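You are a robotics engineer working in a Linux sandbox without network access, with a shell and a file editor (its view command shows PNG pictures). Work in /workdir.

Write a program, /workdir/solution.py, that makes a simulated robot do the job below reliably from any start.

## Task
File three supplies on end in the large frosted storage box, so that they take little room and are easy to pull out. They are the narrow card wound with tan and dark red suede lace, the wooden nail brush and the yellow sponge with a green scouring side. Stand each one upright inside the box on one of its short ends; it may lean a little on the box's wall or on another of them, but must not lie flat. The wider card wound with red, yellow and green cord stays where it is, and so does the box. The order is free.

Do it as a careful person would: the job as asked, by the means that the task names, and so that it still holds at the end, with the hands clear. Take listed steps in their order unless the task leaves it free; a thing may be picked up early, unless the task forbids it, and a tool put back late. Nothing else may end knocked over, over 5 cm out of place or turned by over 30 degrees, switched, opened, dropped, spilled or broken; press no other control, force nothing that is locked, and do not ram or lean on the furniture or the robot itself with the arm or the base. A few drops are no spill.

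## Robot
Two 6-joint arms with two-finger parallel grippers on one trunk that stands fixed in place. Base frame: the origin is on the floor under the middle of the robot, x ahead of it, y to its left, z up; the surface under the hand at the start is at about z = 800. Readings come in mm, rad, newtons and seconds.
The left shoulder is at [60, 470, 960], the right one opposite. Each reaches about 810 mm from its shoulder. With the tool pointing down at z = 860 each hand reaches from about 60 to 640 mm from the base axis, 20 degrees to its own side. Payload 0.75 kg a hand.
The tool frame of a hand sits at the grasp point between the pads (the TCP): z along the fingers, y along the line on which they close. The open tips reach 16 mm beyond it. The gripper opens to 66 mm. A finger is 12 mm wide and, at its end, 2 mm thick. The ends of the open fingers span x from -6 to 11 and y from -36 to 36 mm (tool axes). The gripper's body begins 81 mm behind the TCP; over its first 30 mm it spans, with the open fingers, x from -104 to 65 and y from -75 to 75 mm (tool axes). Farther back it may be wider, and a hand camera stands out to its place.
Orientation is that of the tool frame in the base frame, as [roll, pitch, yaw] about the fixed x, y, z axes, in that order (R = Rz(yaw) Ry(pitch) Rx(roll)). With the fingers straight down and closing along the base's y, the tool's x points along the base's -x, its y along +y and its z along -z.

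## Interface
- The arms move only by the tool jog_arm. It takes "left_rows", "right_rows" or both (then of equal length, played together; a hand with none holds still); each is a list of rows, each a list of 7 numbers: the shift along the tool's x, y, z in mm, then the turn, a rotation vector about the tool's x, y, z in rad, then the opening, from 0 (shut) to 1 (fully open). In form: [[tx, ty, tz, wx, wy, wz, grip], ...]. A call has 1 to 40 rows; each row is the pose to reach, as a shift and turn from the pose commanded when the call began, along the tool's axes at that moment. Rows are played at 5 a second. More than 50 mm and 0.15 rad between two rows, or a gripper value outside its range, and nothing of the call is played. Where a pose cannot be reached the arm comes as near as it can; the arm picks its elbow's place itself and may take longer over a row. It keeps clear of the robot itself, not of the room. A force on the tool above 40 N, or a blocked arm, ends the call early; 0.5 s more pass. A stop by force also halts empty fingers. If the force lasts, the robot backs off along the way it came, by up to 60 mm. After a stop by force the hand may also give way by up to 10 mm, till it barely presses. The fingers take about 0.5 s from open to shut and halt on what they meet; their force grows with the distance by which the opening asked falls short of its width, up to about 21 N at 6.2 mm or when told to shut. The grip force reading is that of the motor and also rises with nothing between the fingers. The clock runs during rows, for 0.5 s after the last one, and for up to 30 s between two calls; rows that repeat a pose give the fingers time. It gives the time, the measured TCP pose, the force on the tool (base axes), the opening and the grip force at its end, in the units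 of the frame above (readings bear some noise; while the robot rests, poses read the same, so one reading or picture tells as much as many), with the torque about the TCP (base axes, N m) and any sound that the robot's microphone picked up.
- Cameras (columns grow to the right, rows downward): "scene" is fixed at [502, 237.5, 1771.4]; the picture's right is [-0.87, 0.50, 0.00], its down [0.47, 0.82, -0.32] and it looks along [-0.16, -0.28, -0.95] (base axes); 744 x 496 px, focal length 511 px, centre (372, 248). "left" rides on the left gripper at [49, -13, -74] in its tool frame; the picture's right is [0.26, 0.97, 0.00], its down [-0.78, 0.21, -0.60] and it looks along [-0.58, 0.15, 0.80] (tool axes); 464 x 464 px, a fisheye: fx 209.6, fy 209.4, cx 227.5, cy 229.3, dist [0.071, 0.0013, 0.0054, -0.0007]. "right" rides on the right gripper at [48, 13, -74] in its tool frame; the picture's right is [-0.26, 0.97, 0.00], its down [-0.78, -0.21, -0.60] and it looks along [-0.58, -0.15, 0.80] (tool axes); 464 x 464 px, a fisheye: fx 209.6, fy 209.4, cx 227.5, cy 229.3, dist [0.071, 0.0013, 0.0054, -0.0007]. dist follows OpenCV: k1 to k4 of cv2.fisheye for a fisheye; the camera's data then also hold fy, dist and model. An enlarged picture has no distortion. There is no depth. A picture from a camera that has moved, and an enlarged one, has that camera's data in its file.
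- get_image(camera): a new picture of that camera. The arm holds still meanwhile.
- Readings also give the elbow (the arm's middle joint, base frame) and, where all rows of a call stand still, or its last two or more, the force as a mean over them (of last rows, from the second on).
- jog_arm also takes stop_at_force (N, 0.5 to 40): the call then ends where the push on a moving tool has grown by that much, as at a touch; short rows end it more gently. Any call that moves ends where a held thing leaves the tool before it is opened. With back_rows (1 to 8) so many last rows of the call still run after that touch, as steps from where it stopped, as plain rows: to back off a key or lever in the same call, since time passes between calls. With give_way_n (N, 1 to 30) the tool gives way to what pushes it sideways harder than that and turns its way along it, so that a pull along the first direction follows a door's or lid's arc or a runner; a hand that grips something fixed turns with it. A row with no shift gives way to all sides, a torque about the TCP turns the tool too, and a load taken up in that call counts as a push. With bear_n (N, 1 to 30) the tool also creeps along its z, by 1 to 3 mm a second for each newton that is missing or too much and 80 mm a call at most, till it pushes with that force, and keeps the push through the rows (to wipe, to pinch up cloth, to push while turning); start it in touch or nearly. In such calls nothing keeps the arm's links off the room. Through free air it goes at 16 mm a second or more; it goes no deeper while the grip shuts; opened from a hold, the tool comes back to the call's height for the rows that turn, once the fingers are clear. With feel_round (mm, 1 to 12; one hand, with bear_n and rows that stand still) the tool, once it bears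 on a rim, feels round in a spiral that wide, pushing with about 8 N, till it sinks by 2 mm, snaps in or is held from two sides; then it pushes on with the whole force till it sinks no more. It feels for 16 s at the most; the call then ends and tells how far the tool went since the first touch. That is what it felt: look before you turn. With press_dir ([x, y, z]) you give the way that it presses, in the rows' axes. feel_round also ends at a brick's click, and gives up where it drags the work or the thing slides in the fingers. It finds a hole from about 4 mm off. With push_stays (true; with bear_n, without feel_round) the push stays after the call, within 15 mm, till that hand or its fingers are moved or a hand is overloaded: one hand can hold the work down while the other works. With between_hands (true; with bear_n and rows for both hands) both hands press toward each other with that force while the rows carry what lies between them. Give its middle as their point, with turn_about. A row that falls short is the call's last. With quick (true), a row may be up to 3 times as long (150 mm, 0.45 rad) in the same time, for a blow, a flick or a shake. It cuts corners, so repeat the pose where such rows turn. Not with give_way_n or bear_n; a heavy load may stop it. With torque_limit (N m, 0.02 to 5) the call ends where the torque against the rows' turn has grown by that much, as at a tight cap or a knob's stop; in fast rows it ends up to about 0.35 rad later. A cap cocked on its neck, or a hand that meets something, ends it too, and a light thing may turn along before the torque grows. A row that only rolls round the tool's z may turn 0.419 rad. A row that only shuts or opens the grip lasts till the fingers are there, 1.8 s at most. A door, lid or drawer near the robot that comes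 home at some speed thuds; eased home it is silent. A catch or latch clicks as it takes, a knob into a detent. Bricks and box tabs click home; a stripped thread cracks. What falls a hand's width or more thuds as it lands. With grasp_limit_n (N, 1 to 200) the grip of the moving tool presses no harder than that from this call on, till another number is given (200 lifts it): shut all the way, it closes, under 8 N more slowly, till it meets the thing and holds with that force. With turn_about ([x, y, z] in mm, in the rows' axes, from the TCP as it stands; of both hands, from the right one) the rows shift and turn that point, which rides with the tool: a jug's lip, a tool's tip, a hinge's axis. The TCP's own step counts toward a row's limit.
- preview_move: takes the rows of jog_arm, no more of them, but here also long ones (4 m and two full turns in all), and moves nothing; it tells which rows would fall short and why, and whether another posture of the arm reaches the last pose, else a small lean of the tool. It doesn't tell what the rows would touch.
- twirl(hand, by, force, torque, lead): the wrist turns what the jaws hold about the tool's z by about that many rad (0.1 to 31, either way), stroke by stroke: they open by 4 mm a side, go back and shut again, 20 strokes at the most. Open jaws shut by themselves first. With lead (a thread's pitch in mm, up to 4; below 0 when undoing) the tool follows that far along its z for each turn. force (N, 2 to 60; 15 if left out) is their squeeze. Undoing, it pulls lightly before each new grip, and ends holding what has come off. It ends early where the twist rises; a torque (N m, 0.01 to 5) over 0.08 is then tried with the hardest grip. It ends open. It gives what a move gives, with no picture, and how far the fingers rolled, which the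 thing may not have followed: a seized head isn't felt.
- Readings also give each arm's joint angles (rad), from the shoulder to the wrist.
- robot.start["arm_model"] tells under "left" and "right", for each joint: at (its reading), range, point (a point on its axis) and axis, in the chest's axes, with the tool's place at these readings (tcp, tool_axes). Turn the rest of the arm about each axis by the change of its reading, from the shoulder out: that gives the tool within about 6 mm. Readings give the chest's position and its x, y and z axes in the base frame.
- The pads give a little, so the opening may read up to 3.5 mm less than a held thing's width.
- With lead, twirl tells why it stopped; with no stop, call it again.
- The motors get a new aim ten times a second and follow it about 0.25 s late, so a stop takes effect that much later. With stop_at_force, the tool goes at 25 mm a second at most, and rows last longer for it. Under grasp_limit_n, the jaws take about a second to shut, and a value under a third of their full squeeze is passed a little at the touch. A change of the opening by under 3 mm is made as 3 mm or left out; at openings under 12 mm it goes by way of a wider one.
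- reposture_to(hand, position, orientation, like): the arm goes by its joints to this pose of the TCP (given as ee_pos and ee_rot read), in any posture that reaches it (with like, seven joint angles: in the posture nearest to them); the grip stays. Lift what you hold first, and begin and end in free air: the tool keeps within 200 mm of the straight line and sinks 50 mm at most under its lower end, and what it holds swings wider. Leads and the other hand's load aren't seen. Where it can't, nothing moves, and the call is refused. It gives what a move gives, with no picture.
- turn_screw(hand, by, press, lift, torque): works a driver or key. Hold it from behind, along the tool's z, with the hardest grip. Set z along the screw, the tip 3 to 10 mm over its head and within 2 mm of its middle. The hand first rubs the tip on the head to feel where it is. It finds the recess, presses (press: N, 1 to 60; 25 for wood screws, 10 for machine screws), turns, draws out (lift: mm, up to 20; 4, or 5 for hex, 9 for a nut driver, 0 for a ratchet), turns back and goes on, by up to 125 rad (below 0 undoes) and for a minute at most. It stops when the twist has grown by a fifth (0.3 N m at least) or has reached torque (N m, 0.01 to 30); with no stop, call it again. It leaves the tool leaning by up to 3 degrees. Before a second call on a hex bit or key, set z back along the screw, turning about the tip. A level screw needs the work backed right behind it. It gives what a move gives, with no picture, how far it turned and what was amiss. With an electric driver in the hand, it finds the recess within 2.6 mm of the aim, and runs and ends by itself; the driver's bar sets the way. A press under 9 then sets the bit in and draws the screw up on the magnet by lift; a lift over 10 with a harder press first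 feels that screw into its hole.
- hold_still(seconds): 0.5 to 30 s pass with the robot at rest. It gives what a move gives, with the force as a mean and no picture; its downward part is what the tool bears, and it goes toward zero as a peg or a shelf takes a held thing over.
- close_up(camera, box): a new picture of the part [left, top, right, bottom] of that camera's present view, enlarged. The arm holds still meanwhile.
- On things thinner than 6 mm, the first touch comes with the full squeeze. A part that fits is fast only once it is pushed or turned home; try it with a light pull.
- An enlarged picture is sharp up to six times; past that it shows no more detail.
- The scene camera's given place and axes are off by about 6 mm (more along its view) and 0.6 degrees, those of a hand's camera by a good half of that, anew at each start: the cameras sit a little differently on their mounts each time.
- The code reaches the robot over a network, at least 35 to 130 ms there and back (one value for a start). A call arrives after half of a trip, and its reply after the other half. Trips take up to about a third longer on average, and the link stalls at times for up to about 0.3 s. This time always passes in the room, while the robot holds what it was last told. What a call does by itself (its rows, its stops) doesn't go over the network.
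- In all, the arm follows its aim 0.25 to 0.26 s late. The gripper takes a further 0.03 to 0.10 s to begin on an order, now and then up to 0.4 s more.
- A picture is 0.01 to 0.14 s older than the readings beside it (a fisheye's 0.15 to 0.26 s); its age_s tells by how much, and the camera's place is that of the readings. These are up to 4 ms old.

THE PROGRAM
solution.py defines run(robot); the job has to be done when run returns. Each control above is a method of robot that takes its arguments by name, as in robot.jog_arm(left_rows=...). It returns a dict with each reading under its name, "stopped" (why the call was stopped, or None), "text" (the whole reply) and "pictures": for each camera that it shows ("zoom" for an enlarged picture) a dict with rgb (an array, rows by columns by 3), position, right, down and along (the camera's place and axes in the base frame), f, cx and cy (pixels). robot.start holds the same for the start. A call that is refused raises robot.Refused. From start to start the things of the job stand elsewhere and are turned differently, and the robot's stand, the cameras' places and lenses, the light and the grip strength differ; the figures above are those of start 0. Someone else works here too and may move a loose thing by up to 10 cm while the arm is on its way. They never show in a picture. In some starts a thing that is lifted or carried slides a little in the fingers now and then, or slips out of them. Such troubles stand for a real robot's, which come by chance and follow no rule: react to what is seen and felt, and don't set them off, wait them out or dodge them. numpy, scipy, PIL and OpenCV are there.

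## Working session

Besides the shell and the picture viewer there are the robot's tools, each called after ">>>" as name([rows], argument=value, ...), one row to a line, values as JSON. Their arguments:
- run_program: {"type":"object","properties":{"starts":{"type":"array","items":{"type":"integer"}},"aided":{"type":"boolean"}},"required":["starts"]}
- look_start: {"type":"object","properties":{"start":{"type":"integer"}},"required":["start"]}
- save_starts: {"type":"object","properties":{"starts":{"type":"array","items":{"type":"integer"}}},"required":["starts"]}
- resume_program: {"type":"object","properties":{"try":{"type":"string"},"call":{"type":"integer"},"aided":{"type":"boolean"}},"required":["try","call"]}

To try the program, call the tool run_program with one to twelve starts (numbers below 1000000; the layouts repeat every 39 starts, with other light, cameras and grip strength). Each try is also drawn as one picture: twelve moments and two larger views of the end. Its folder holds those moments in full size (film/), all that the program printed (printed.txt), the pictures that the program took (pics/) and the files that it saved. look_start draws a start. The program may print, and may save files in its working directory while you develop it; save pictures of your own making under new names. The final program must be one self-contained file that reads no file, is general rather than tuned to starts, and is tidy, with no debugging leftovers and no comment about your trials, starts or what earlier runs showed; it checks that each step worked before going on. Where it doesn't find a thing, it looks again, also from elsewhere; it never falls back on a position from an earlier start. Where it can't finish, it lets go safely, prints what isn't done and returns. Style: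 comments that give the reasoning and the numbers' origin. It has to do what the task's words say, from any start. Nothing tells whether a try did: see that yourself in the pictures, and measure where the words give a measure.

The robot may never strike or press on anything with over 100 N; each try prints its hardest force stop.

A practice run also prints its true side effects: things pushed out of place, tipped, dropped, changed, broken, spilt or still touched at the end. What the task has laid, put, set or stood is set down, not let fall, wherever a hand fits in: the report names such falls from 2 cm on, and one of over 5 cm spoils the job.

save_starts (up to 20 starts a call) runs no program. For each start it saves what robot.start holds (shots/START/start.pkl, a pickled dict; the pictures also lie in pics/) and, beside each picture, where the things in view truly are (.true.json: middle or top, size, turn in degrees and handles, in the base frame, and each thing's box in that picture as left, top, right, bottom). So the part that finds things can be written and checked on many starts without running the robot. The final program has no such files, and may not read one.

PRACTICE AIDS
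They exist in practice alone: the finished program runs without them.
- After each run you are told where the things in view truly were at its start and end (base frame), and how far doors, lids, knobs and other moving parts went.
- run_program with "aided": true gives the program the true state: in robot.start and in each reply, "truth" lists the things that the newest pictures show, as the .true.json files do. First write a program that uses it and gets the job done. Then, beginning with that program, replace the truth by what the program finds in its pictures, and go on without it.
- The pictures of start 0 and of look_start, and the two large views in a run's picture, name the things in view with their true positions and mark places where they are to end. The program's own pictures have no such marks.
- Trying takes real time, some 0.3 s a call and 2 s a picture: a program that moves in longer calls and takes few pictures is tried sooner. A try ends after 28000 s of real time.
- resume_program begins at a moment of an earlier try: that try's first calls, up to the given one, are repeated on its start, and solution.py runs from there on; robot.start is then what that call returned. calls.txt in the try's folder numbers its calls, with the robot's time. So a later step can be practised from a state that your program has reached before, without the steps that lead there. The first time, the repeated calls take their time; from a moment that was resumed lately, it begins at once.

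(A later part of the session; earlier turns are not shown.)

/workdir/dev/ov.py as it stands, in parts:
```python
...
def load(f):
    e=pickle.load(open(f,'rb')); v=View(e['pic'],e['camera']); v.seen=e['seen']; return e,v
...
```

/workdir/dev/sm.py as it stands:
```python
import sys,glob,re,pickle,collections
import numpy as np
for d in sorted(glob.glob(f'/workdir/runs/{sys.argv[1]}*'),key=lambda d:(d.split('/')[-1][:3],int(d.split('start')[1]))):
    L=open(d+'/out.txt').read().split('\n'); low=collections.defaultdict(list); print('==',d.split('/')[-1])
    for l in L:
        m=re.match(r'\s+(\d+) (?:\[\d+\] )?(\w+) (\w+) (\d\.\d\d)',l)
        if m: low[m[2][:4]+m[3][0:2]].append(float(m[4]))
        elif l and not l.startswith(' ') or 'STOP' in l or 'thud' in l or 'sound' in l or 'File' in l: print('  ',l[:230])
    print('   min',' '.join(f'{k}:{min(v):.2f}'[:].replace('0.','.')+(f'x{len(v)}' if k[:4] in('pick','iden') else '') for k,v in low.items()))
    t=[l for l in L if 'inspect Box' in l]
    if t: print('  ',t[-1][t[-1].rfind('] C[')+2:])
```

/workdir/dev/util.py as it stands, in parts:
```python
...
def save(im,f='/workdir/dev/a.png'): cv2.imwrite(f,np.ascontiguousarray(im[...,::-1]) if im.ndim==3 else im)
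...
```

>>> run_program(starts=[7,8,9,10,11,12], aided=true)

```text
start 7: the program ran to its end; ended at 157 s after 81 calls; force stops 1, the hardest at 45 N; side effects: sponge is still touched; picture: runs/020_start7/film.png
truly, at the start (base frame, mm): suede lace card middle [260.0, 165.0, 812.0], turned 135.0 degrees; frosted storage box top [324.0, -99.0, 803.0], turned 70.0 degrees; nail brush middle [280.0, 280.0, 817.0], turned 0.0 degrees; sponge middle [284.0, 369.0, 816.0]; frosted storage box middle [324.0, -99.0, 852.0], turned 70.0 degrees; polishing cloth middle [568.0, 110.0, 813.0], its own corners [[630.0, 95.0, 811.0], [612.0, 156.0, 815.0], [499.0, 143.0, 811.0], [521.0, 61.0, 811.0]], 46% lying open; rouge cloth middle [574.0, 115.0, 813.0], its own corners [[639.0, 102.0, 813.0], [620.0, 156.0, 813.0], [511.0, 127.0, 814.0], [525.0, 72.0, 813.0]], 100% lying open; copper ring middle [522.0, 545.0, 807.0], turned -90.0 degrees; ring dish middle [540.0, 550.0, 808.0], turned -90.0 degrees; gold ring middle [556.0, 536.0, 807.0], turned -90.0 degrees; clear cord bag middle [651.0, -2.0, 822.0]; leather cord card middle [680.0, 16.0, 817.0], turned -90.0 degrees; silver chain spool middle [681.0, 118.0, 829.0], turned -90.0 degrees
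truly, at the end (base frame, mm): suede lace card middle [305.0, -244.0, 857.0], turned 159.0 degrees; frosted storage box top [324.0, -99.0, 803.0], turned 70.0 degrees; nail brush middle [280.0, 280.0, 817.0], turned 0.0 degrees; sponge middle [278.0, 369.0, 832.0]; copper ring middle [522.0, 545.0, 807.0], turned -90.0 degrees; ring dish middle [540.0, 550.0, 808.0], turned -90.0 degrees; gold ring middle [556.0, 536.0, 807.0], turned -90.0 degrees; silver ring middle [548.0, 568.0, 807.0], turned -90.0 degrees; hammer middle [525.0, -500.0, 816.0], turned -90.0 degrees; polishing cloth middle [568.0, 110.0, 813.0], its own corners [[630.0, 95.0, 811.0], [612.0, 156.0, 815.0], [499.0, 143.0, 811.0], [521.0, 61.0, 811.0]], 46% lying open; pliers middle [541.0, -773.0, 808.0], turned 0.0 degrees; rouge cloth middle [574.0, 115.0, 813.0], its own corners [[639.0, 102.0, 813.0], [620.0, 156.0, 813.0], [511.0, 127.0, 814.0], [525.0, 72.0, 813.0]], 100% lying open; brass bangle middle [650.0, 515.0, 808.0], turned -90.0 degrees; silver display tray middle [545.0, 685.0, 804.0], turned -86.0 degrees; gold chain spool middle [674.0, 199.0, 834.0], turned -90.0 degrees
truly, parts that move: spray bottle trigger turns from 0 (shut) to 20 (open) degrees: -0 at the start, -0 to -0 on the way, -0 at the end; coil winder crank turns from 0 (shut) to 360 (open) degrees: 0 at the start, 0 to 0 on the way, 0 at the end; hole press ram slides from 0 (shut) to 28 (open) mm: 0 at the start, 0 to 0 on the way, 0 at the end; hole press lever turns from 0 (shut) to 123 (open) degrees: -0 at the start, -0 to -0 on the way, -0 at the end; punch case lid turns from 0 (shut) to 105 (open) degrees: -0 at the start, -0 to -0 on the way, -0 at the end; copper wire reel turns from 0 (shut) to 360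 (open) degrees: 0 at the start, 0 to 0 on the way, 0 at the end

start 8: the program ran to its end; ended at 357 s after 193 calls; force stops 0; side effects: none; picture: runs/020_start8/film.png
truly, at the start (base frame, mm): suede lace card middle [308.0, 86.0, 812.0], turned 180.0 degrees; frosted storage box top [332.0, -171.0, 803.0], turned 77.0 degrees; nail brush middle [302.0, 233.0, 817.0], turned -168.0 degrees; sponge middle [352.0, 324.0, 816.0]; frosted storage box middle [332.0, -171.0, 852.0], turned 77.0 degrees; copper ring middle [572.0, 495.0, 807.0], turned -90.0 degrees; ring dish middle [590.0, 500.0, 808.0], turned -90.0 degrees; gold ring middle [606.0, 486.0, 807.0], turned -90.0 degrees; silver ring middle [598.0, 518.0, 807.0], turned -90.0 degrees; polishing cloth middle [618.0, 60.0, 813.0], its own corners [[680.0, 45.0, 811.0], [662.0, 106.0, 815.0], [549.0, 93.0, 811.0], [571.0, 11.0, 811.0]], 46% lying open; rouge cloth middle [624.0, 65.0, 813.0], its own corners [[689.0, 52.0, 813.0], [670.0, 106.0, 813.0], [561.0, 77.0, 814.0], [575.0, 22.0, 813.0]], 100% lying open
truly, at the end (base frame, mm): suede lace card middle [336.0, -322.0, 857.0], turned 165.0 degrees; frosted storage box top [328.0, -173.0, 803.0], turned 75.0 degrees; nail brush middle [260.0, -295.0, 850.0], turned -105.0 degrees; sponge middle [343.0, -269.0, 851.0]; frosted storage box middle [328.0, -173.0, 852.0], turned 75.0 degrees; polishing cloth middle [618.0, 60.0, 813.0], its own corners [[680.0, 45.0, 811.0], [662.0, 106.0, 815.0], [549.0, 93.0, 811.0], [571.0, 11.0, 811.0]], 46% lying open; rouge cloth middle [624.0, 65.0, 813.0], its own corners [[689.0, 52.0, 813.0], [670.0, 106.0, 813.0], [561.0, 77.0, 814.0], [575.0, 22.0, 813.0]], 100%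 lying open; copper ring middle [572.0, 495.0, 807.0], turned -90.0 degrees; gold chain spool middle [724.0, 149.0, 834.0], turned -90.0 degrees; gold ring middle [606.0, 486.0, 807.0], turned -90.0 degrees; ring dish middle [590.0, 500.0, 808.0], turned -90.0 degrees; silver ring middle [598.0, 518.0, 807.0], turned -90.0 degrees; clear cord bag middle [701.0, -52.0, 822.0]; silver chain spool middle [731.0, 68.0, 829.0], turned -90.0 degrees
truly, parts that move: spray bottle trigger turns from 0 (shut) to 20 (open) degrees: -0 at the start, -0 to -0 on the way, -0 at the end; coil winder crank turns from 0 (shut) to 360 (open) degrees: 0 at the start, 0 to 0 on the way, 0 at the end; copper wire reel turns from 0 (shut) to 360 (open) degrees: 0 at the start, 0 to 0 on the way, 0 at the end

start 9: the program ran to its end; ended at 330 s after 186 calls; force stops 0; side effects: none; picture: runs/020_start9/film.png
truly, at the start (base frame, mm): suede lace card middle [373.0, 118.0, 812.0], turned 29.0 degrees; frosted storage box top [384.0, -207.0, 803.0], turned -106.0 degrees; nail brush middle [365.0, 475.0, 817.0], turned -81.0 degrees; sponge middle [520.0, 312.0, 816.0]; frosted storage box middle [384.0, -207.0, 852.0], turned -106.0 degrees; polishing cloth middle [668.0, 160.0, 813.0], its own corners [[730.0, 145.0, 811.0], [712.0, 206.0, 815.0], [599.0, 193.0, 811.0], [621.0, 111.0, 811.0]], 46% lying open; rouge cloth middle [674.0, 165.0, 813.0], its own corners [[740.0, 152.0, 813.0], [720.0, 206.0, 813.0], [611.0, 177.0, 814.0], [625.0, 122.0, 813.0]], 100% lying open; copper ring middle [622.0, 595.0, 807.0], turned -90.0 degrees; clear cord bag middle [751.0, 48.0, 822.0]; ring dish middle [640.0, 600.0, 808.0], turned -90.0 degrees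; gold ring middle [656.0, 586.0, 807.0], turned -90.0 degrees
truly, at the end (base frame, mm): suede lace card middle [378.0, -360.0, 857.0], turned 165.0 degrees; frosted storage box top [385.0, -213.0, 803.0], turned -107.0 degrees; nail brush middle [314.0, -334.0, 851.0], turned -107.0 degrees; sponge middle [396.0, -310.0, 851.0]; frosted storage box middle [385.0, -213.0, 852.0], turned -107.0 degrees; polishing cloth middle [668.0, 160.0, 813.0], its own corners [[730.0, 145.0, 811.0], [712.0, 206.0, 815.0], [599.0, 193.0, 811.0], [621.0, 111.0, 811.0]], 46% lying open; rouge cloth middle [674.0, 165.0, 813.0], its own corners [[740.0, 152.0, 813.0], [720.0, 206.0, 813.0], [611.0, 177.0, 814.0], [625.0, 122.0, 813.0]], 100% lying open; copper wire reel middle [784.0, -270.0, 848.0], turned to 0.0 degrees (shut 0.0, open 360.0); gold chain spool middle [774.0, 249.0, 834.0], turned -90.0 degrees
truly, parts that move: spray bottle trigger turns from 0 (shut) to 20 (open) degrees: -0 at the start, -0 to -0 on the way, -0 at the end; coil winder crank turns from 0 (shut) to 360 (open) degrees: 0 at the start, 0 to 0 on the way, 0 at the end; copper wire reel turns from 0 (shut) to 360 (open) degrees: 0 at the start, 0 to 0 on the way, 0 at the end; punch case lid turns from 0 (shut) to 105 (open) degrees: -0 at the start, -0 to -0 on the way, -0 at the end; punch guide turns from 0 (shut) to 100 (open) degrees: -0 at the start, -0 to -0 on the way, -0 at the end

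start 10: the program ran to its end; ended at 387 s after 189 calls; force stops 0; side effects: none; picture: runs/020_start10/film.png
truly, at the start (base frame, mm): suede lace card middle [296.0, 62.0, 812.0], turned -139.0 degrees; frosted storage box top [336.0, -236.0, 803.0], turned -90.0 degrees; nail brush middle [302.0, 219.0, 817.0], turned -13.0 degrees; sponge middle [342.0, 327.0, 816.0]; frosted storage box middle [336.0, -236.0, 852.0], turned -90.0 degrees; polishing cloth middle [618.0, 60.0, 813.0], its own corners [[680.0, 45.0, 811.0], [662.0, 106.0, 815.0], [549.0, 93.0, 811.0], [571.0, 11.0, 811.0]], 46% lying open; rouge cloth middle [624.0, 65.0, 813.0], its own corners [[689.0, 52.0, 813.0], [670.0, 106.0, 813.0], [561.0, 77.0, 814.0], [575.0, 22.0, 813.0]], 100% lying open; clear cord bag middle [701.0, -52.0, 822.0]; leather cord card middle [730.0, -35.0, 817.0], turned -90.0 degrees; silver chain spool middle [731.0, 68.0, 829.0], turned -90.0 degrees; gold chain spool middle [724.0, 149.0, 834.0], turned -90.0 degrees; copper ring middle [572.0, 495.0, 807.0], turned -90.0 degrees
truly, at the end (base frame, mm): suede lace card middle [373.0, -380.0, 857.0], turned -180.0 degrees; frosted storage box top [336.0, -236.0, 803.0], turned -90.0 degrees; nail brush middle [303.0, -371.0, 850.0], turned 90.0 degrees; sponge middle [377.0, -319.0, 851.0]; frosted storage box middle [336.0, -236.0, 852.0], turned -90.0 degrees; polishing cloth middle [618.0, 60.0, 813.0], its own corners [[680.0, 45.0, 811.0], [662.0, 106.0, 815.0], [549.0, 93.0, 811.0], [571.0, 11.0, 811.0]], 46% lying open; rouge cloth middle [624.0, 65.0, 813.0], its own corners [[689.0, 52.0, 813.0], [670.0, 106.0, 813.0], [561.0, 77.0, 814.0], [575.0, 22.0, 813.0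]], 100% lying open; gold chain spool middle [724.0, 149.0, 834.0], turned -90.0 degrees; coil winder crank middle [703.0, -420.0, 903.0], turned to 0.0 degrees (shut 0.0, open 360.0); silver chain spool middle [731.0, 68.0, 829.0], turned -90.0 degrees
truly, parts that move: spray bottle trigger turns from 0 (shut) to 20 (open) degrees: -0 at the start, -0 to -0 on the way, -0 at the end; coil winder crank turns from 0 (shut) to 360 (open) degrees: 0 at the start, 0 to 0 on the way, 0 at the end; copper wire reel turns from 0 (shut) to 360 (open) degrees: 0 at the start, 0 to 0 on the way, 0 at the end; punch guide turns from 0 (shut) to 100 (open) degrees: -0 at the start, -0 to -0 on the way, -0 at the end

start 11: the program ran to its end; ended at 286 s after 156 calls; force stops 0; side effects: none; picture: runs/020_start11/film.png
truly, at the start (base frame, mm): suede lace card middle [342.0, 197.0, 812.0], turned 29.0 degrees; frosted storage box top [356.0, -161.0, 803.0], turned -76.0 degrees; nail brush middle [301.0, 349.0, 817.0], turned 82.0 degrees; sponge middle [411.0, 436.0, 816.0]; hammer middle [575.0, -450.0, 816.0], turned -90.0 degrees; coil winder crank middle [703.0, -320.0, 903.0], turned to 0.0 degrees (shut 0.0, open 360.0); frosted storage box middle [356.0, -161.0, 852.0], turned -76.0 degrees; copper ring middle [572.0, 595.0, 807.0], turned -90.0 degrees; ring dish middle [590.0, 600.0, 808.0], turned -90.0 degrees; hole press ram middle [720.0, -650.0, 921.0], slid to 0.0 (shut 0.0, open 28.0); gold ring middle [606.0, 586.0, 807.0], turned -90.0 degrees; punch guide middle [735.0, -495.0, 836.0], turned to -0.0 degrees (shut 0.0, open 100.0); silver ring middle [598.0, 618.0, 807.0], turned -90.0 degrees; stamping jig middle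 [730.0, -495.0, 821.0], turned -90.0 degrees; hole press lever middle [781.0, -617.0, 983.0], turned to -0.0 degrees (shut 0.0, open 123.0); copper wire reel middle [734.0, -270.0, 848.0], turned to 0.0 degrees (shut 0.0, open 360.0)
truly, at the end (base frame, mm): suede lace card middle [431.0, -290.0, 857.0], turned -167.0 degrees; frosted storage box top [356.0, -161.0, 803.0], turned -76.0 degrees; nail brush middle [355.0, -301.0, 851.0], turned 104.0 degrees; sponge middle [415.0, -229.0, 851.0]; frosted storage box middle [356.0, -161.0, 852.0], turned -76.0 degrees; polishing cloth middle [618.0, 160.0, 813.0], its own corners [[680.0, 145.0, 811.0], [662.0, 206.0, 815.0], [549.0, 193.0, 811.0], [571.0, 111.0, 811.0]], 46% lying open; rouge cloth middle [624.0, 165.0, 813.0], its own corners [[689.0, 152.0, 813.0], [670.0, 206.0, 813.0], [561.0, 177.0, 814.0], [575.0, 122.0, 813.0]], 100% lying open; coil winder crank middle [703.0, -320.0, 903.0], turned to 0.0 degrees (shut 0.0, open 360.0); gold chain spool middle [724.0, 249.0, 834.0], turned -90.0 degrees; silver chain spool middle [731.0, 168.0, 829.0], turned -90.0 degrees; copper wire reel middle [734.0, -270.0, 848.0], turned to 0.0 degrees (shut 0.0, open 360.0); clear cord bag middle [701.0, 48.0, 822.0]
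truly, parts that move: coil winder crank turns from 0 (shut) to 360 (open) degrees: 0 at the start, 0 to 0 on the way, 0 at the end; hole press ram slides from 0 (shut) to 28 (open) mm: 0 at the start, 0 to 0 on the way, 0 at the end; punch guide turns from 0 (shut) to 100 (open) degrees: -0 at the start, -0 to -0 on the way, -0 at the end; hole press lever turns from 0 (shut) to 123 (open) degrees: -0 at the start, -0 to -0 on the way, -0 at the end; copper wire reel turns from 0 (shut) to 360 (open) degrees: 0 at the start, 0 to 0 on the way, 0 at the end; spray bottle trigger turns from 0 (shut) to 20 (open) degrees: -0 at the start, -0 to -0 on the way, -0 at the end; ultrasonic cleaner start key slides from 0 (shut) to 2 (open) mm: -0 at the start, -0 to -0 on the way, -0 at the end

start 12: the program ran to its end; ended at 342 s after 183 calls; force stops 0; side effects: none; picture: runs/020_start12/film.png
truly, at the start (base frame, mm): suede lace card middle [455.0, 120.0, 812.0], turned -157.0 degrees; frosted storage box top [400.0, -175.0, 803.0], turned 68.0 degrees; nail brush middle [333.0, 300.0, 817.0], turned 112.0 degrees; sponge middle [465.0, 417.0, 816.0]; hammer middle [625.0, -450.0, 816.0], turned -90.0 degrees; pliers middle [641.0, -723.0, 808.0], turned 0.0 degrees; hole press ram middle [770.0, -650.0, 921.0], slid to 0.0 (shut 0.0, open 28.0); copper ring middle [622.0, 595.0, 807.0], turned -90.0 degrees; ring dish middle [640.0, 600.0, 808.0], turned -90.0 degrees; gold ring middle [656.0, 586.0, 807.0], turned -90.0 degrees; silver ring middle [648.0, 618.0, 807.0], turned -90.0 degrees; punch guide middle [785.0, -495.0, 836.0], turned to -0.0 degrees (shut 0.0, open 100.0); stamping jig middle [780.0, -495.0, 821.0],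 turned -90.0 degrees; hole press lever middle [831.0, -617.0, 983.0], turned to -0.0 degrees (shut 0.0, open 123.0); polishing cloth middle [668.0, 160.0, 813.0], its own corners [[730.0, 145.0, 811.0], [712.0, 206.0, 815.0], [599.0, 193.0, 811.0], [621.0, 111.0, 811.0]], 46% lying open; rouge cloth middle [674.0, 165.0, 813.0], its own corners [[739.0, 152.0, 813.0], [720.0, 206.0, 813.0], [611.0, 177.0, 814.0], [625.0, 122.0, 813.0]], 100% lying open
truly, at the end (base frame, mm): suede lace card middle [384.0, -323.0, 857.0], turned 158.0 degrees; frosted storage box top [400.0, -175.0, 803.0], turned 68.0 degrees; nail brush middle [317.0, -287.0, 850.0], turned 68.0 degrees; sponge middle [401.0, -273.0, 851.0]; frosted storage box middle [400.0, -175.0, 852.0], turned 68.0 degrees; polishing cloth middle [668.0, 160.0, 813.0], its own corners [[730.0, 145.0, 811.0], [712.0, 206.0, 815.0], [599.0, 193.0, 811.0], [621.0, 111.0, 811.0]], 46% lying open; rouge cloth middle [674.0, 165.0, 813.0], its own corners [[739.0, 152.0, 813.0], [720.0, 206.0, 813.0], [611.0, 177.0, 814.0], [625.0, 122.0, 813.0]], 100% lying open; coil winder crank middle [753.0, -320.0, 903.0], turned to 0.0 degrees (shut 0.0, open 360.0); copper wire reel middle [784.0, -270.0, 848.0], turned to 0.0 degrees (shut 0.0, open 360.0)
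truly, parts that move: hole press ram slides from 0 (shut) to 28 (open) mm: 0 at the start, 0 to 0 on the way, 0 at the end; punch guide turns from 0 (shut) to 100 (open) degrees: -0 at the start, -0 to -0 on the way, -0 at the end; hole press lever turns from 0 (shut) to 123 (open) degrees: -0 at the start, -0 to -0 on the way, -0 at the end; spray bottle trigger turns from 0 (shut) to 20 (open) degrees: -0 at the start, -0 to -0 on the way, -0 at the end; coil winder crank turns from 0 (shut) to 360 (open) degrees: 0 at the start, 0 to 0 on the way, 0 at the end; copper wire reel turns from 0 (shut) to 360 (open) degrees: 0 at the start, 0 to 0 on the way, 0 at the end; ultrasonic cleaner start key slides from 0 (shut) to 2 (open) mm: -0 at the start, -0 to -0 on the way, -0 at the end
```

```bash
cd /workdir; python3 dev/sm.py 020; cat runs/020_start7/out.txt; cat runs/020_start7/printed.txt
```

```text
== 020_start7
   sponge: the fingers did not close on its sides
         [81] STOP stopped in row 3 (left hand): the force on the tool passed its limit at 45 N (the readings are from after the stop); the commanded pose is now the measured one
   Traceback (most recent call last):
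     File "solution.py", line 1108, in work
     File "solution.py", line 1098, in file
     File "solution.py", line 1163, in wrapped
     File "solution.py", line 960, in pick
   <run_path>.Trouble: the fingers did not close on its sides
   During handling of the above exception, another exception occurred:
   Traceback (most recent call last):
     File "solution.py", line 1193, in run
     File "solution.py", line 1111, in work
     File "solution.py", line 1090, in let_go
     File "solution.py", line 1163, in wrapped
     File "solution.py", line 717, in lower
     File "solution.py", line 1183, in line
     File "solution.py", line 689, in line
     File "solution.py", line 665, in follow
     File "solution.py", line 653, in send
   <run_path>.Trouble: stopped in row 3 (left hand): the force on the tool passed its limit at 45 N (the readings are from after the stop); the commanded pose is now the measured one
   END ['Card']
   min caliti:.95 findBo:.87 locaBo:.47 idenCa:.75x1 pickCa:.80x3 handCa:.87 stanCa:.65 stanBo:.47 inspBo:.45 inspCa:.95 idenSp:.91x1 pickSp:1.00x3
   C[305,-244,857] y159 t81 N[280,280,817] y0 t0 S[284,369,816] top832 F[324,-99,852] y70 t0
== 020_start8
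   sponge: the fingers did not close on its sides
   END ['Card', 'Sponge', 'Brush']
   min caliti:.98 findBo:.74 locaBo:.73 idenCa:.81x1 pickCa:.73x3 handCa:.66 stanCa:.59 stanBo:.65 inspBo:.77 inspCa:.95 idenSp:.20x5 pickSp:.93x7 handSp:.95 stanSp:.81 inspSp:.91 idenBr:.91x1 pickBr:.83x3 handBr:.85 stanBr:.96 inspBr:.98
   C[336,-322,857] y165 t80 N[260,-295,850] y-105 t79 S[343,-269,851] top899 F[328,-173,852] y75 t0
== 020_start9
   nail brush: the left hand does not see it where it should be
   END ['Card', 'Sponge', 'Brush']
   min caliti:.73 findBo:.88 locaBo:.68 idenCa:.72x1 pickCa:.68x4 handCa:.71 stanCa:.67 stanBo:.62 inspBo:.73 inspCa:.94 idenSp:.74x1 pickSp:.88x4 handSp:.92 stanSp:.75 inspSp:.84 idenBr:.89x2 pickBr:.20x5 handBr:.85 stanBr:.91 inspBr:.86
   C[378,-360,857] y165 t81 N[314,-334,851] y-107 t81 S[396,-310,851] top899 F[385,-213,852] y-107 t0
== 020_start10
         [23] STOP stopped in row 6 (left hand): the held thing left the tool; the commanded pose is now the measured one
   suede lace card: stopped in row 6 (left hand): the held thing left the tool; the commanded pose is now the measured one
   END ['Card', 'Sponge', 'Brush']
   min caliti:.97 findBo:.83 locaBo:.78 idenCa:.79x2 pickCa:.73x6 handCa:.48 stanCa:.69 stanBo:.68 inspBo:.88 inspCa:.94 idenSp:.85x1 pickSp:.87x3 handSp:.90 stanSp:.71 inspSp:.86 idenBr:.92x1 pickBr:.76x4 handBr:.91 stanBr:.91 inspBr:.99
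   C[373,-380,857] y-180 t81 N[303,-371,850] y90 t79 S[377,-319,851] top899 F[336,-236,852] y-90 t0
== 020_start11
   END ['Card', 'Sponge', 'Brush']
   min caliti:.92 findBo:.96 locaBo:.58 idenCa:.79x1 pickCa:.78x3 handCa:.65 stanCa:.59 stanBo:.68 inspBo:.89 inspCa:.93 idenSp:.93x1 pickSp:.90x4 handSp:.89 stanSp:.81 inspSp:.85 idenBr:.97x1 pickBr:.86x3 handBr:.90 stanBr:.97 inspBr:1.00
   C[431,-290,857] y-167 t81 N[355,-301,851] y104 t80 S[415,-229,851] top899 F[356,-161,852] y-76 t0
== 020_start12
         [122] STOP stopped in row 7 (left hand): the held thing left the tool; the commanded pose is now the measured one
   nail brush: stopped in row 7 (left hand): the held thing left the tool; the commanded pose is now the measured one
   END ['Card', 'Sponge', 'Brush']
   min caliti:.91 findBo:.91 locaBo:.71 idenCa:.82x1 pickCa:.75x3 handCa:.72 stanCa:.68 stanBo:.66 inspBo:.82 inspCa:.92 idenSp:.95x1 pickSp:.85x4 handSp:.88 stanSp:.56 inspSp:.85 idenBr:.96x2 pickBr:.72x6 handBr:.91 stanBr:.93 inspBr:.96
   C[384,-323,857] y158 t80 N[317,-287,850] y68 t78 S[401,-273,851] top899 F[400,-175,852] y68 t0
    1 [2] calibrate tips 0.98 [-5.5 -1.7  4.4] [-0.1 -0.   0.1] 
    2 [4] calibrate tips 0.95 [ 5.2  0.5 -6.5] [ 0.3 -0.1 -0.2] 
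    3 [6] find_box Box 0.87 [ 1.5  0.1 -3.5] [ 0.2  0.2 -0.2] 
    4 [8] locate_box Box 0.47 [ 15.  -16.4  -4. ] [-2.2 -1.7  1.2] 
    5 identify Card 0.75 rest 0 [259. 166. 796.] -131
    6 [14] pick Card 0.80 [ 1.1 -1.9  1. ] [-0.3  1.4 -2. ] 
      settle 0 [-0.4  0.3 -0.1]
    7 [17] pick Card 0.80 [-2.6 -0.3 -0.4] [ 0.7 -0.5 -0.3] 
      [18] down [-0.4 -1.4  0.9]
      [19] left shut 59.2 10.4
    8 [21] pick Card 0.82 [0.7 0.1 0.7] [-0.1 -1.8 -0.3] 
  picked ->  [15.3  1.4 13.2] axis [0.989 0.024 0.149] [ 0.15  -0.047 -0.988]
      settle 0 [-2.3  0.6  2.7]
    9 [24] hand_over Card 0.89 [-0.   0.   0.1] [ 0.3 -0.8  0.5] 
   10 [27] hand_over Card 0.95 [-0.8  4.6 -6.8] [0.8 2.2 2.7] 
   11 [29] hand_over Card 0.95 [-0.2 -0.  -1. ] [0.5 0.2 0.4] 
      settle 0 [ 0.5 -1.1 -0.4]
      [33] right shut 0.6 32.8
   12 [36] hand_over Card 0.87 [ 4.2 -0.3  0.8] [ 0.1  1.1 -0.4] 
  handed ->  [-3.6  0.  47.4] axis [-0.006  0.    -1.   ] [-0.  1.  0.]
   13 [40] stand Card 0.65 [-4.4 -0.8  4.9] [ 0.8 -1.7  0.1] 
   14 [40] stand Box 0.47 [-3.3 -2.5 -2.1] [-0.1  0.2  0.7] 
   15 [43] stand Card 0.67 [-0.9 -0.6  3.3] [0.3 0.7 0.1] 
   16 [43] stand Box 0.63 [-4.3  2.1 -0.2] [-0.3  0.4  1. ] 
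      settle 0 [0.3 0.9 0.8]
      lower [5.8, 5.0, 4.1, 5.5, 2.8, 1.1] [ 2.5 -1.2 -7.5] C[306,-237,859] y158 t88 N[280,280,817] y0 t0 S[284,369,816] top832 F[324,-99,852] y70 t0
   17 [59] inspect Box 0.45 [6.1 0.  2. ] [ 0.3 -0.2 -1.9] C[305,-244,857] y159 t81 N[280,280,817] y0 t0 S[284,369,816] top832 F[324,-99,852] y70 t0
   18 [59] inspect Card 0.95 [-4.4  3.  -1. ] [1.2 4.3 0.2] 
   19 identify Sponge 0.91 rest 0 [283. 365. 807.] 167
   20 [66] pick Sponge 1.00 [ 4.9  4.2 -7.9] [-1.8 -1.5 -2.7] 
      settle 0 [-1.8 -0.3 -1.3]
   21 [69] pick Sponge 1.00 [-0.1 -1.9 -0.3] [ 0.4 -0.3 -0.1] 
      settle 0 [-0.   0.1  1. ]
   22 [71] pick Sponge 1.00 [ 0.1 -0.4  0.3] [ 0.1  0.  -0.1] 
      [72] down [-1.4 -0.4 -0.6]
      [73] left shut 28.8 2.9
sponge: the fingers did not close on its sides
      [74] left shut 28.8 2.9
      [81] STOP stopped in row 3 (left hand): the force on the tool passed its limit at 45 N (the readings are from after the stop); the commanded pose is now the measured one
Traceback (most recent call last):
  File "solution.py", line 1108, in work
    self.file(supply)
    ~~~~~~~~~^^^^^^^^
  File "solution.py", line 1098, in file
    held = self.pick(self.left, supply, *self.find(supply))
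  File "solution.py", line 1163, in wrapped
    r = old(self, *a, **k); after(self, r, *a, **k); return r
  File "solution.py", line 960, in pick
    raise Trouble("the fingers did not close on its sides")
<run_path>.Trouble: the fingers did not close on its sides

During handling of the above exception, another exception occurred:

Traceback (most recent call last):
  File "solution.py", line 1193, in run
    try: job.work()
         ~~~~~~~~^^
  File "solution.py", line 1111, in work
    self.let_go()
    ~~~~~~~~~~~^^
  File "solution.py", line 1090, in let_go
    hand.lower(refuge)
    ~~~~~~~~~~^^^^^^^^
  File "solution.py", line 1163, in wrapped
    r = old(self, *a, **k); after(self, r, *a, **k); return r
  File "solution.py", line 717, in lower
    self.line(shift(z=height - 5 - goal[2, 3]) @ goal, 2.6)
    ~~~~~~~~~^^^^^^^^^^^^^^^^^^^^^^^^^^^^^^^^^^^^^^^^^^^^^^
  File "solution.py", line 1183, in line
    z = s.pose[2, 3]; _line(s, goal, step, **o)
                      ~~~~~^^^^^^^^^^^^^^^^^^^^
  File "solution.py", line 689, in line
    self.follow(path[1:], **options)
    ~~~~~~~~~~~^^^^^^^^^^^^^^^^^^^^^
  File "solution.py", line 665, in follow
    self.send(aims + aims[-1:], **options)    # the last one twice, for the arm to catch up
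    ~~~~~~~~~^^^^^^^^^^^^^^^^^^^^^^^^^^^^^
  File "solution.py", line 653, in send
    raise Trouble(reply["stopped"])
<run_path>.Trouble: stopped in row 3 (left hand): the force on the tool passed its limit at 45 N (the readings are from after the stop); the commanded pose is now the measured one
END ['Card']
```

View /workdir/runs/020_start7/film.png

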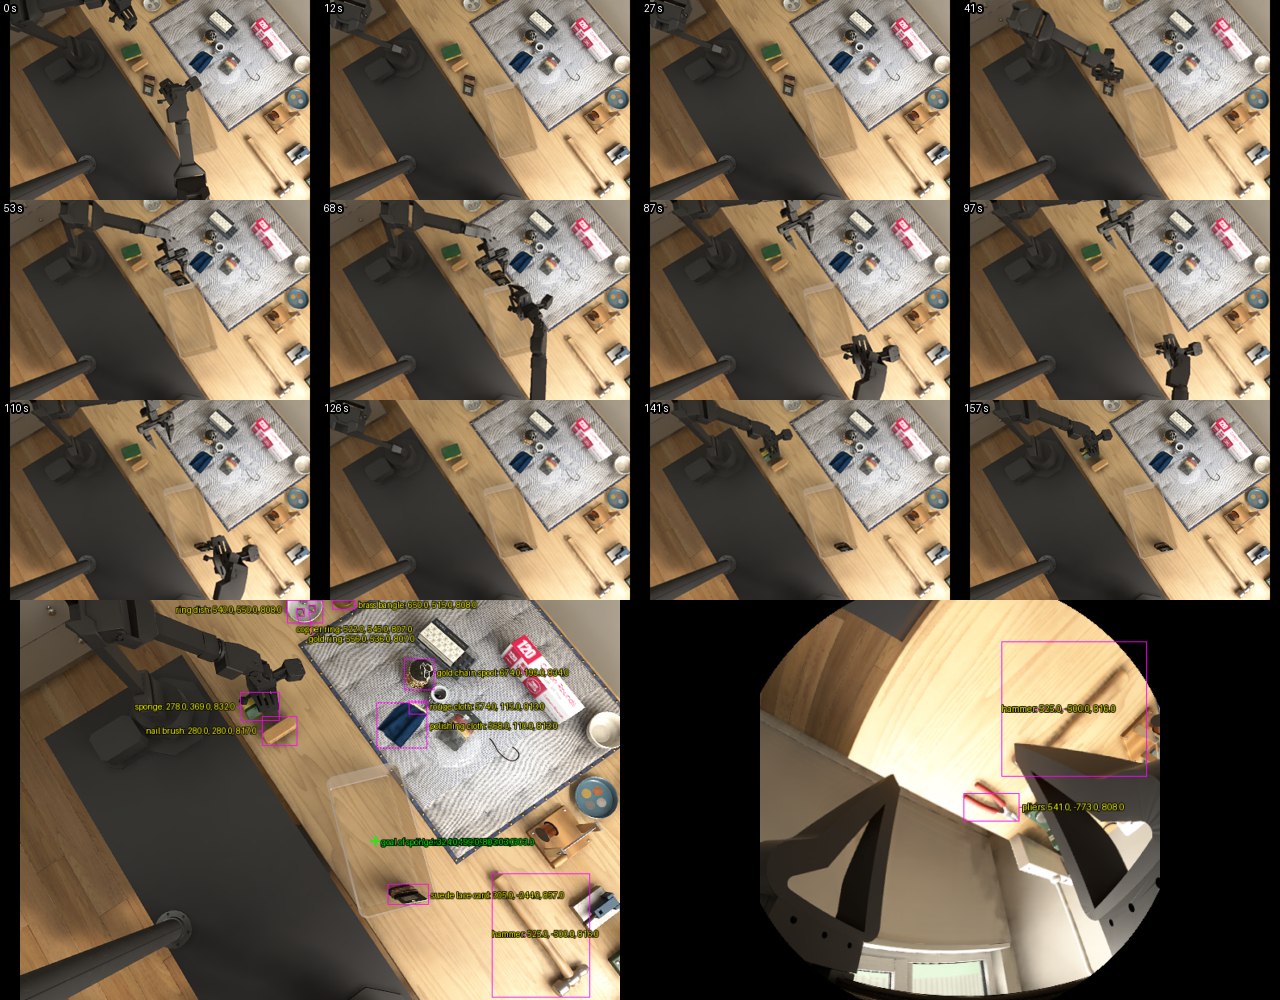

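```bash
cd /workdir; grep -h "lower" runs/020*/out.txt | cut -c1-150; sed -n 68,83p runs/020_start7/calls.txt | cut -c1-330; echo; grep -B12 -A8 "did not close" runs/020_start8/out.txt | cut -c1-150; grep -B8 -A8 "does not see" runs/020_start9/out.txt | cut -c1-150
```

```text
      lower [4.3, 5.8, 4.8, 5.5, 3.6, 1.8] [ 0.2 -0.4 -9.5] C[372,-372,859] y179 t89 N[302,219,817] y-13 t0 S[342,327,816] top832 F[336,-236,852] y-90
      lower [3.8, 5.1, 4.2, 3.9, 4.1, 4.5, 4.4] [  1.6   0.1 -15. ] C[373,-379,857] y-180 t81 N[302,219,817] y-13 t0 S[375,-322,842] top886 F[336,-236
      lower [4.4, 5.3, 4.7, 4.0, 1.0] [ 0.5  1.  -2.6] C[373,-379,857] y-180 t81 N[303,-367,851] y91 t84 S[377,-319,851] top899 F[336,-236,852] y-90 t
      lower [5.6, 6.2, 4.3, 2.0, 0.8] [ 3.4  0.5 -2.1] C[427,-283,860] y-168 t89 N[301,349,817] y82 t0 S[411,436,816] top832 F[356,-161,852] y-76 t0
      lower [6.0, 7.0, 2.4, 4.1, 2.6, 5.3, 4.7] [ -0.7   0.1 -13.5] C[431,-290,857] y-167 t81 N[301,349,817] y82 t0 S[415,-234,843] top889 F[356,-161,
      lower [4.7, 5.7, 5.0, 3.0, 1.4] [-0.1  1.6 -1.6] C[431,-290,857] y-167 t81 N[355,-297,851] y108 t84 S[415,-229,851] top899 F[356,-161,852] y-76 
      lower [5.2, 5.7, 4.4, 4.7, 1.8] [-0.1 -0.1 -4.6] C[383,-314,861] y157 t88 N[333,300,817] y112 t0 S[465,417,816] top832 F[400,-175,852] y67 t0
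      lower [6.5, 6.9, 3.3, 3.1, 5.5, 4.5] [  0.2  -1.  -12. ] C[384,-323,857] y158 t80 N[333,300,817] y112 t0 S[402,-272,843] top887 F[400,-175,852] 
      lower [5.3, 4.9, 4.4, 3.8, 0.6] [ 1.3  2.  -2.1] C[384,-323,857] y158 t80 N[320,-282,851] y76 t85 S[401,-273,851] top899 F[400,-175,852] y67 t0
      lower [5.8, 5.0, 4.1, 5.5, 2.8, 1.1] [ 2.5 -1.2 -7.5] C[306,-237,859] y158 t88 N[280,280,817] y0 t0 S[284,369,816] top832 F[324,-99,852] y70 t0
    hand.lower(refuge)
  File "solution.py", line 717, in lower
      lower [5.0, 5.0, 4.3, 2.1, 0.8] [ 2.3 -0.9  0.5] C[343,-311,860] y166 t89 N[302,233,817] y-168 t0 S[352,324,816] top832 F[332,-171,852] y77 t0
      lower [3.0, 1.5] [ 0.1  0.4 -5.9] C[344,-320,857] y166 t81 N[302,233,817] y-168 t0 S[350,325,831] top864
      lower [5.6, 4.0, 4.9, 3.7, 4.4, 3.1, 5.6] [ -0.4   0.4 -15. ] C[344,-320,857] y166 t81 N[302,233,817] y-168 t0 S[350,-263,842] top888 F[332,-171
      lower [4.2, 5.2, 5.2, 2.5, 2.4, 4.8, 5.3] [ -0.4   0.6 -12.6] C[344,-320,857] y166 t81 N[267,-291,851] y-126 t84 S[349,-266,851] top899 F[332,-1
      lower [4.8, 4.5, 5.5, 5.3, 4.3, 1.5] [ 0.1 -1.4 -7.5] C[382,-350,858] y163 t87 N[365,475,817] y-81 t0 S[520,312,816] top832 F[384,-207,852] y-10
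      lower [4.9, 4.4, 4.9, 4.2, 3.2, 4.2, 3.5] [  1.3   0.2 -12.1] C[379,-361,857] y162 t81 N[365,475,817] y-81 t0 S[398,-309,843] top888 F[385,-213,
      lower [5.5, 4.9, 4.7, 3.9, 2.2, 5.0, 4.3] [  0.9   0.6 -13. ] C[379,-361,857] y163 t81 N[316,-331,851] y-99 t86 S[397,-310,851] top899 F[385,-21
68 137.4 s jog_arm
69 137.5 s get_image
70 138.6 s jog_arm
71 138.7 s get_image
72 141.2 s jog_arm
73 145.0 s jog_arm
74 146.4 s jog_arm
75 147.8 s jog_arm
76 149.2 s jog_arm
77 151.0 s jog_arm
78 152.4 s jog_arm
79 153.8 s jog_arm
80 155.3 s jog_arm
81 156.5 s jog_arm

      settle 0 [ 0.  -0.4  0.7]
      lower [5.0, 5.0, 4.3, 2.1, 0.8] [ 2.3 -0.9  0.5] C[343,-311,860] y166 t89 N[302,233,817] y-168 t0 S[352,324,816] top832 F[332,-171,852] y77 t0
   17 [58] inspect Box 0.77 [-10.2  -1.2  -1.3] [-0.5  1.7  0.9] C[344,-320,857] y166 t81 N[302,233,817] y-168 t0 S[352,324,816] top832 F[332,-171,852
   18 [58] inspect Card 0.95 [ 8.   0.  -1.5] [1.9 6.  0.4] 
   19 identify Sponge 0.94 rest 0 [355. 312. 806.] 87
   20 [65] pick Sponge 1.00 [-0.8 11.8 -7.5] [ 1.3 -1.9 -0.8] 
      settle 0 [-0.   0.4 -1.5]
   21 [68] pick Sponge 1.00 [1.4 0.5 0.9] [-0.6  0.6 -0.1] 
      settle 1 [ 0.2 -0.4 -1.7]
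   22 [71] pick Sponge 1.00 [ 0.2 -0.   0.5] [-0.1 -0.2  0. ] 
      [72] down [1.3 0.1 1.8]
      [73] left shut 29.0 2.6
sponge: the fingers did not close on its sides
      [74] left shut 29.0 3.0
      lower [3.0, 1.5] [ 0.1  0.4 -5.9] C[344,-320,857] y166 t81 N[302,233,817] y-168 t0 S[350,325,831] top864
   23 [90] find_box Box 0.74 [ 1.8 -1.4 -4.5] [-0.1 -0.6  0.1] 
   24 [92] locate_box Box 0.76 [-12.9   9.3  -2. ] [ 0.1 -0.2 -0.1] 
   25 identify Sponge 0.35 rest 0 [362. 326. 800.] 77
   26 identify Sponge 0.20 rest 0 [334. 306. 800.] 77
   27 identify Sponge 0.20 rest 0 [366. 345. 799.] 77
   28 identify Sponge 0.93 rest 1 [353. 312. 806.] 77
      lower [4.9, 4.4, 4.9, 4.2, 3.2, 4.2, 3.5] [  1.3   0.2 -12.1] C[379,-361,857] y162 t81 N[365,475,817] y-81 t0 S[398,-309,843] top888 F[385,-213,
   33 [115] inspect Box 0.74 [ 3.9 -1.2  1. ] [-0.  -0.4 -1. ] C[379,-361,857] y163 t81 N[365,475,817] y-81 t0 S[397,-310,851] top899 F[385,-213,852] 
   34 [115] inspect Card 0.94 [ 0.2 -0.2 -0.8] [1.  0.2 0.3] 
   35 [115] inspect Sponge 0.84 [ 0.5 -6.7 -0.3] [-0.2 -0.5 -1. ] 
   36 identify Brush 0.94 rest 0 [358. 465. 803.] 99
   37 [122] pick Brush 0.88 [10.4  5.3 -9. ] [-0.6 -0.1  2.9] 
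      settle 0 [-0.5  0.3  1. ]
   38 [125] pick Brush 0.20 [-2.8  3.7 -1.7] [ 0.1  0.1 -8.4] 
nail brush: the left hand does not see it where it should be
   39 [138] find_box Box 0.88 [0.5 0.2 7.9] [-0.   0.1 -0.2] 
   40 [140] locate_box Box 0.72 [13.5  5.1 -1.9] [-0.5 -0.2  0.1] 
   41 identify Brush 0.89 rest 0 [341. 409. 795.] 99
   42 [146] pick Brush 0.83 [11.2  2.2  0.6] [-0.6 -0.1  3.5] 
      settle 0 [-0.2  1.3  0.7]
   43 [149] pick Brush 0.82 [-2.9  3.6  1.1] [-0.9  0.   0.6] 
      [150] down [0.5 1.6 0.1]
      [151] left shut 35.0 12.0
```

```bash
cd /workdir; cat dev/util.py; python3 - <<'E'
import pickle,numpy as np
np.set_printoptions(suppress=True,precision=2,linewidth=200)
e=pickle.load(open('/workdir/runs/020_start7/v022_pick_Sponge.pkl','rb'))
print(e['truth'].get('sponge'))
print(e['T']); print(e['hands']['left'])
E
python3 dev/ov.py 020_start7 2 640 21 22
```

```text
import json, cv2, numpy as np, pickle, sys
sys.path.insert(0,'/workdir/dev')
def loadpic(f):
    f=f[:-4] if f.endswith('.png') else f
    p=json.load(open(f+'.json'))
    for k in ('position','right','down','along','dist'):
        if k in p: p[k]=np.array(p[k])
    p['rgb']=cv2.imread(f+'.png')[...,::-1].copy(); return p
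def save(im,f='/workdir/dev/a.png'): cv2.imwrite(f,np.ascontiguousarray(im[...,::-1]) if im.ndim==3 else im)
def start(s): return pickle.load(open(f'/workdir/shots/{s}/start.pkl','rb'))
def truth(s):
    T={}
    for c in ['scene','left','right']:
        for t in json.load(open(f'/workdir/shots/{s}/pics/000_{c}.true.json'))['things']:
            if 'top' in t: continue
            T.setdefault(t['name'],t)
    return T
def grid(ims,cols):
    h=max(i.shape[0] for i in ims); w=max(i.shape[1] for i in ims)
    ims=[np.pad(i,((0,h-i.shape[0]),(0,w-i.shape[1]),(0,0))) for i in ims]
    while len(ims)%cols: ims.append(ims[0]*0)
    return np.vstack([np.hstack(ims[k:k+cols]) for k in range(0,len(ims),cols)])
{'name': 'sponge', 'centre': [284.0, 369.0, 816.0], 'corners': [[334.0, 388.0, 817.0], [247.0, 408.0, 803.0], [234.0, 350.0, 817.0], [321.0, 330.0, 829.0]], 'top_z': 832.0}
[[ -0.96  -0.28   0.   284.63]
 [  0.28  -0.96  -0.   370.35]
 [  0.    -0.     1.   816.05]
 [  0.     0.     0.     1.  ]]
(array([[ -0.96,   0.28,   0.  , 296.1 ],
       [  0.28,   0.96,   0.  , 367.5 ],
       [  0.  ,   0.  ,  -1.  , 851.8 ],
       [  0.  ,   0.  ,   0.  ,   1.  ]]), 66.0, array([[  0.26,  -0.78,  -0.58,  53.97],
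       [  0.97,   0.21,   0.15, -11.14],
       [  0.  ,  -0.6 ,   0.8 , -78.38],
       [  0.  ,   0.  ,   0.  ,   1.  ]]))
```

```bash
cd /workdir; cat > solution.py <<'E'
import numpy as np
def run(robot):
    def show():
        r=robot.get_image(camera='left')
        print([ (t['centre'],t.get('top_z')) for t in r['truth'] if t['name']=='sponge'], r['left_width'], r['left_force'])
    show()
    robot.close_up(camera='scene',box=[240,60,400,200])
    for w in (60,54,48):
        robot.jog_arm(left_rows=[[0,0,0,0,0,0,w/66]]*3); show()
E
```

```text
(no output)
```

>>> resume_program(try="020_start7", call=72, aided=true)

```text
start 7: the program crashed; ended at 141 s after 1 calls; force stops 0; side effects: none; picture: runs/021_start7/film.png
truly, at the start (base frame, mm): suede lace card middle [260.0, 165.0, 812.0], turned 135.0 degrees; frosted storage box top [324.0, -99.0, 803.0], turned 70.0 degrees; nail brush middle [280.0, 280.0, 817.0], turned 0.0 degrees; sponge middle [284.0, 369.0, 816.0]; frosted storage box middle [324.0, -99.0, 852.0], turned 70.0 degrees; polishing cloth middle [568.0, 110.0, 813.0], its own corners [[630.0, 95.0, 811.0], [612.0, 156.0, 815.0], [499.0, 143.0, 811.0], [521.0, 61.0, 811.0]], 46% lying open; rouge cloth middle [574.0, 115.0, 813.0], its own corners [[639.0, 102.0, 813.0], [620.0, 156.0, 813.0], [511.0, 127.0, 814.0], [525.0, 72.0, 813.0]], 100% lying open; copper ring middle [522.0, 545.0, 807.0], turned -90.0 degrees; ring dish middle [540.0, 550.0, 808.0], turned -90.0 degrees; gold ring middle [556.0, 536.0, 807.0], turned -90.0 degrees; clear cord bag middle [651.0, -2.0, 822.0]; leather cord card middle [680.0, 16.0, 817.0], turned -90.0 degrees; silver chain spool middle [681.0, 118.0, 829.0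], turned -90.0 degrees
truly, at the end (base frame, mm): suede lace card middle [305.0, -244.0, 857.0], turned 159.0 degrees; frosted storage box top [324.0, -99.0, 803.0], turned 70.0 degrees; nail brush middle [280.0, 280.0, 817.0], turned 0.0 degrees; sponge middle [276.0, 358.0, 833.0]; copper ring middle [522.0, 545.0, 807.0], turned -90.0 degrees; ring dish middle [540.0, 550.0, 808.0], turned -90.0 degrees; gold ring middle [556.0, 536.0, 807.0], turned -90.0 degrees; hammer middle [525.0, -500.0, 816.0], turned -90.0 degrees; polishing cloth middle [568.0, 110.0, 813.0], its own corners [[630.0, 95.0, 811.0], [612.0, 156.0, 815.0], [499.0, 143.0, 811.0], [521.0, 61.0, 811.0]], 46% lying open; pliers middle [541.0, -773.0, 808.0], turned 0.0 degrees; rouge cloth middle [574.0, 115.0, 813.0], its own corners [[639.0, 102.0, 813.0], [620.0, 156.0, 813.0], [511.0, 127.0, 814.0], [525.0, 72.0, 813.0]], 100% lying open; brass bangle middle [650.0, 515.0, 808.0], turned -90.0 degrees; silver display tray middle [545.0, 685.0, 804.0], turned -86.0 degrees; gold chain spool middle [674.0, 199.0, 834.0], turned -90.0 degrees
truly, parts that move: coil winder crank turns from 0 (shut) to 360 (open) degrees: 0 at the start, 0 to 0 on the way, 0 at the end; punch case lid turns from 0 (shut) to 105 (open) degrees: -0 at the start, -0 to -0 on the way, -0 at the end; copper wire reel turns from 0 (shut) to 360 (open) degrees: 0 at the start, 0 to 0 on the way, 0 at the end
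Traceback (most recent call last):
  File "solution.py", line 6, in run
    show()
    ~~~~^^
  File "solution.py", line 5, in show
    print([ (t['centre'],t.get('top_z')) for t in r['truth'] if t['name']=='sponge'], r['left_width'], r['left_force'])
                                                                                      ~^^^^^^^^^^^^^^
KeyError: 'left_width'
```

```bash
cd /workdir; ls runs/021_start7/pics | tail -5; python3 - <<'E'
import sys; sys.path.insert(0,'/workdir/dev')
from util import *
import glob
a=pickle.load(open('/workdir/runs/020_start7/v022_pick_Sponge.pkl','rb'))['pic']['rgb']
b=cv2.imread(sorted(glob.glob('/workdir/runs/021_start7/pics/*left.png'))[-1])[...,::-1]
save(cv2.resize(np.hstack([a,b]),None,fx=1.6,fy=1.6,interpolation=cv2.INTER_CUBIC))
E
```

```text
094_left.json
094_left.png
```

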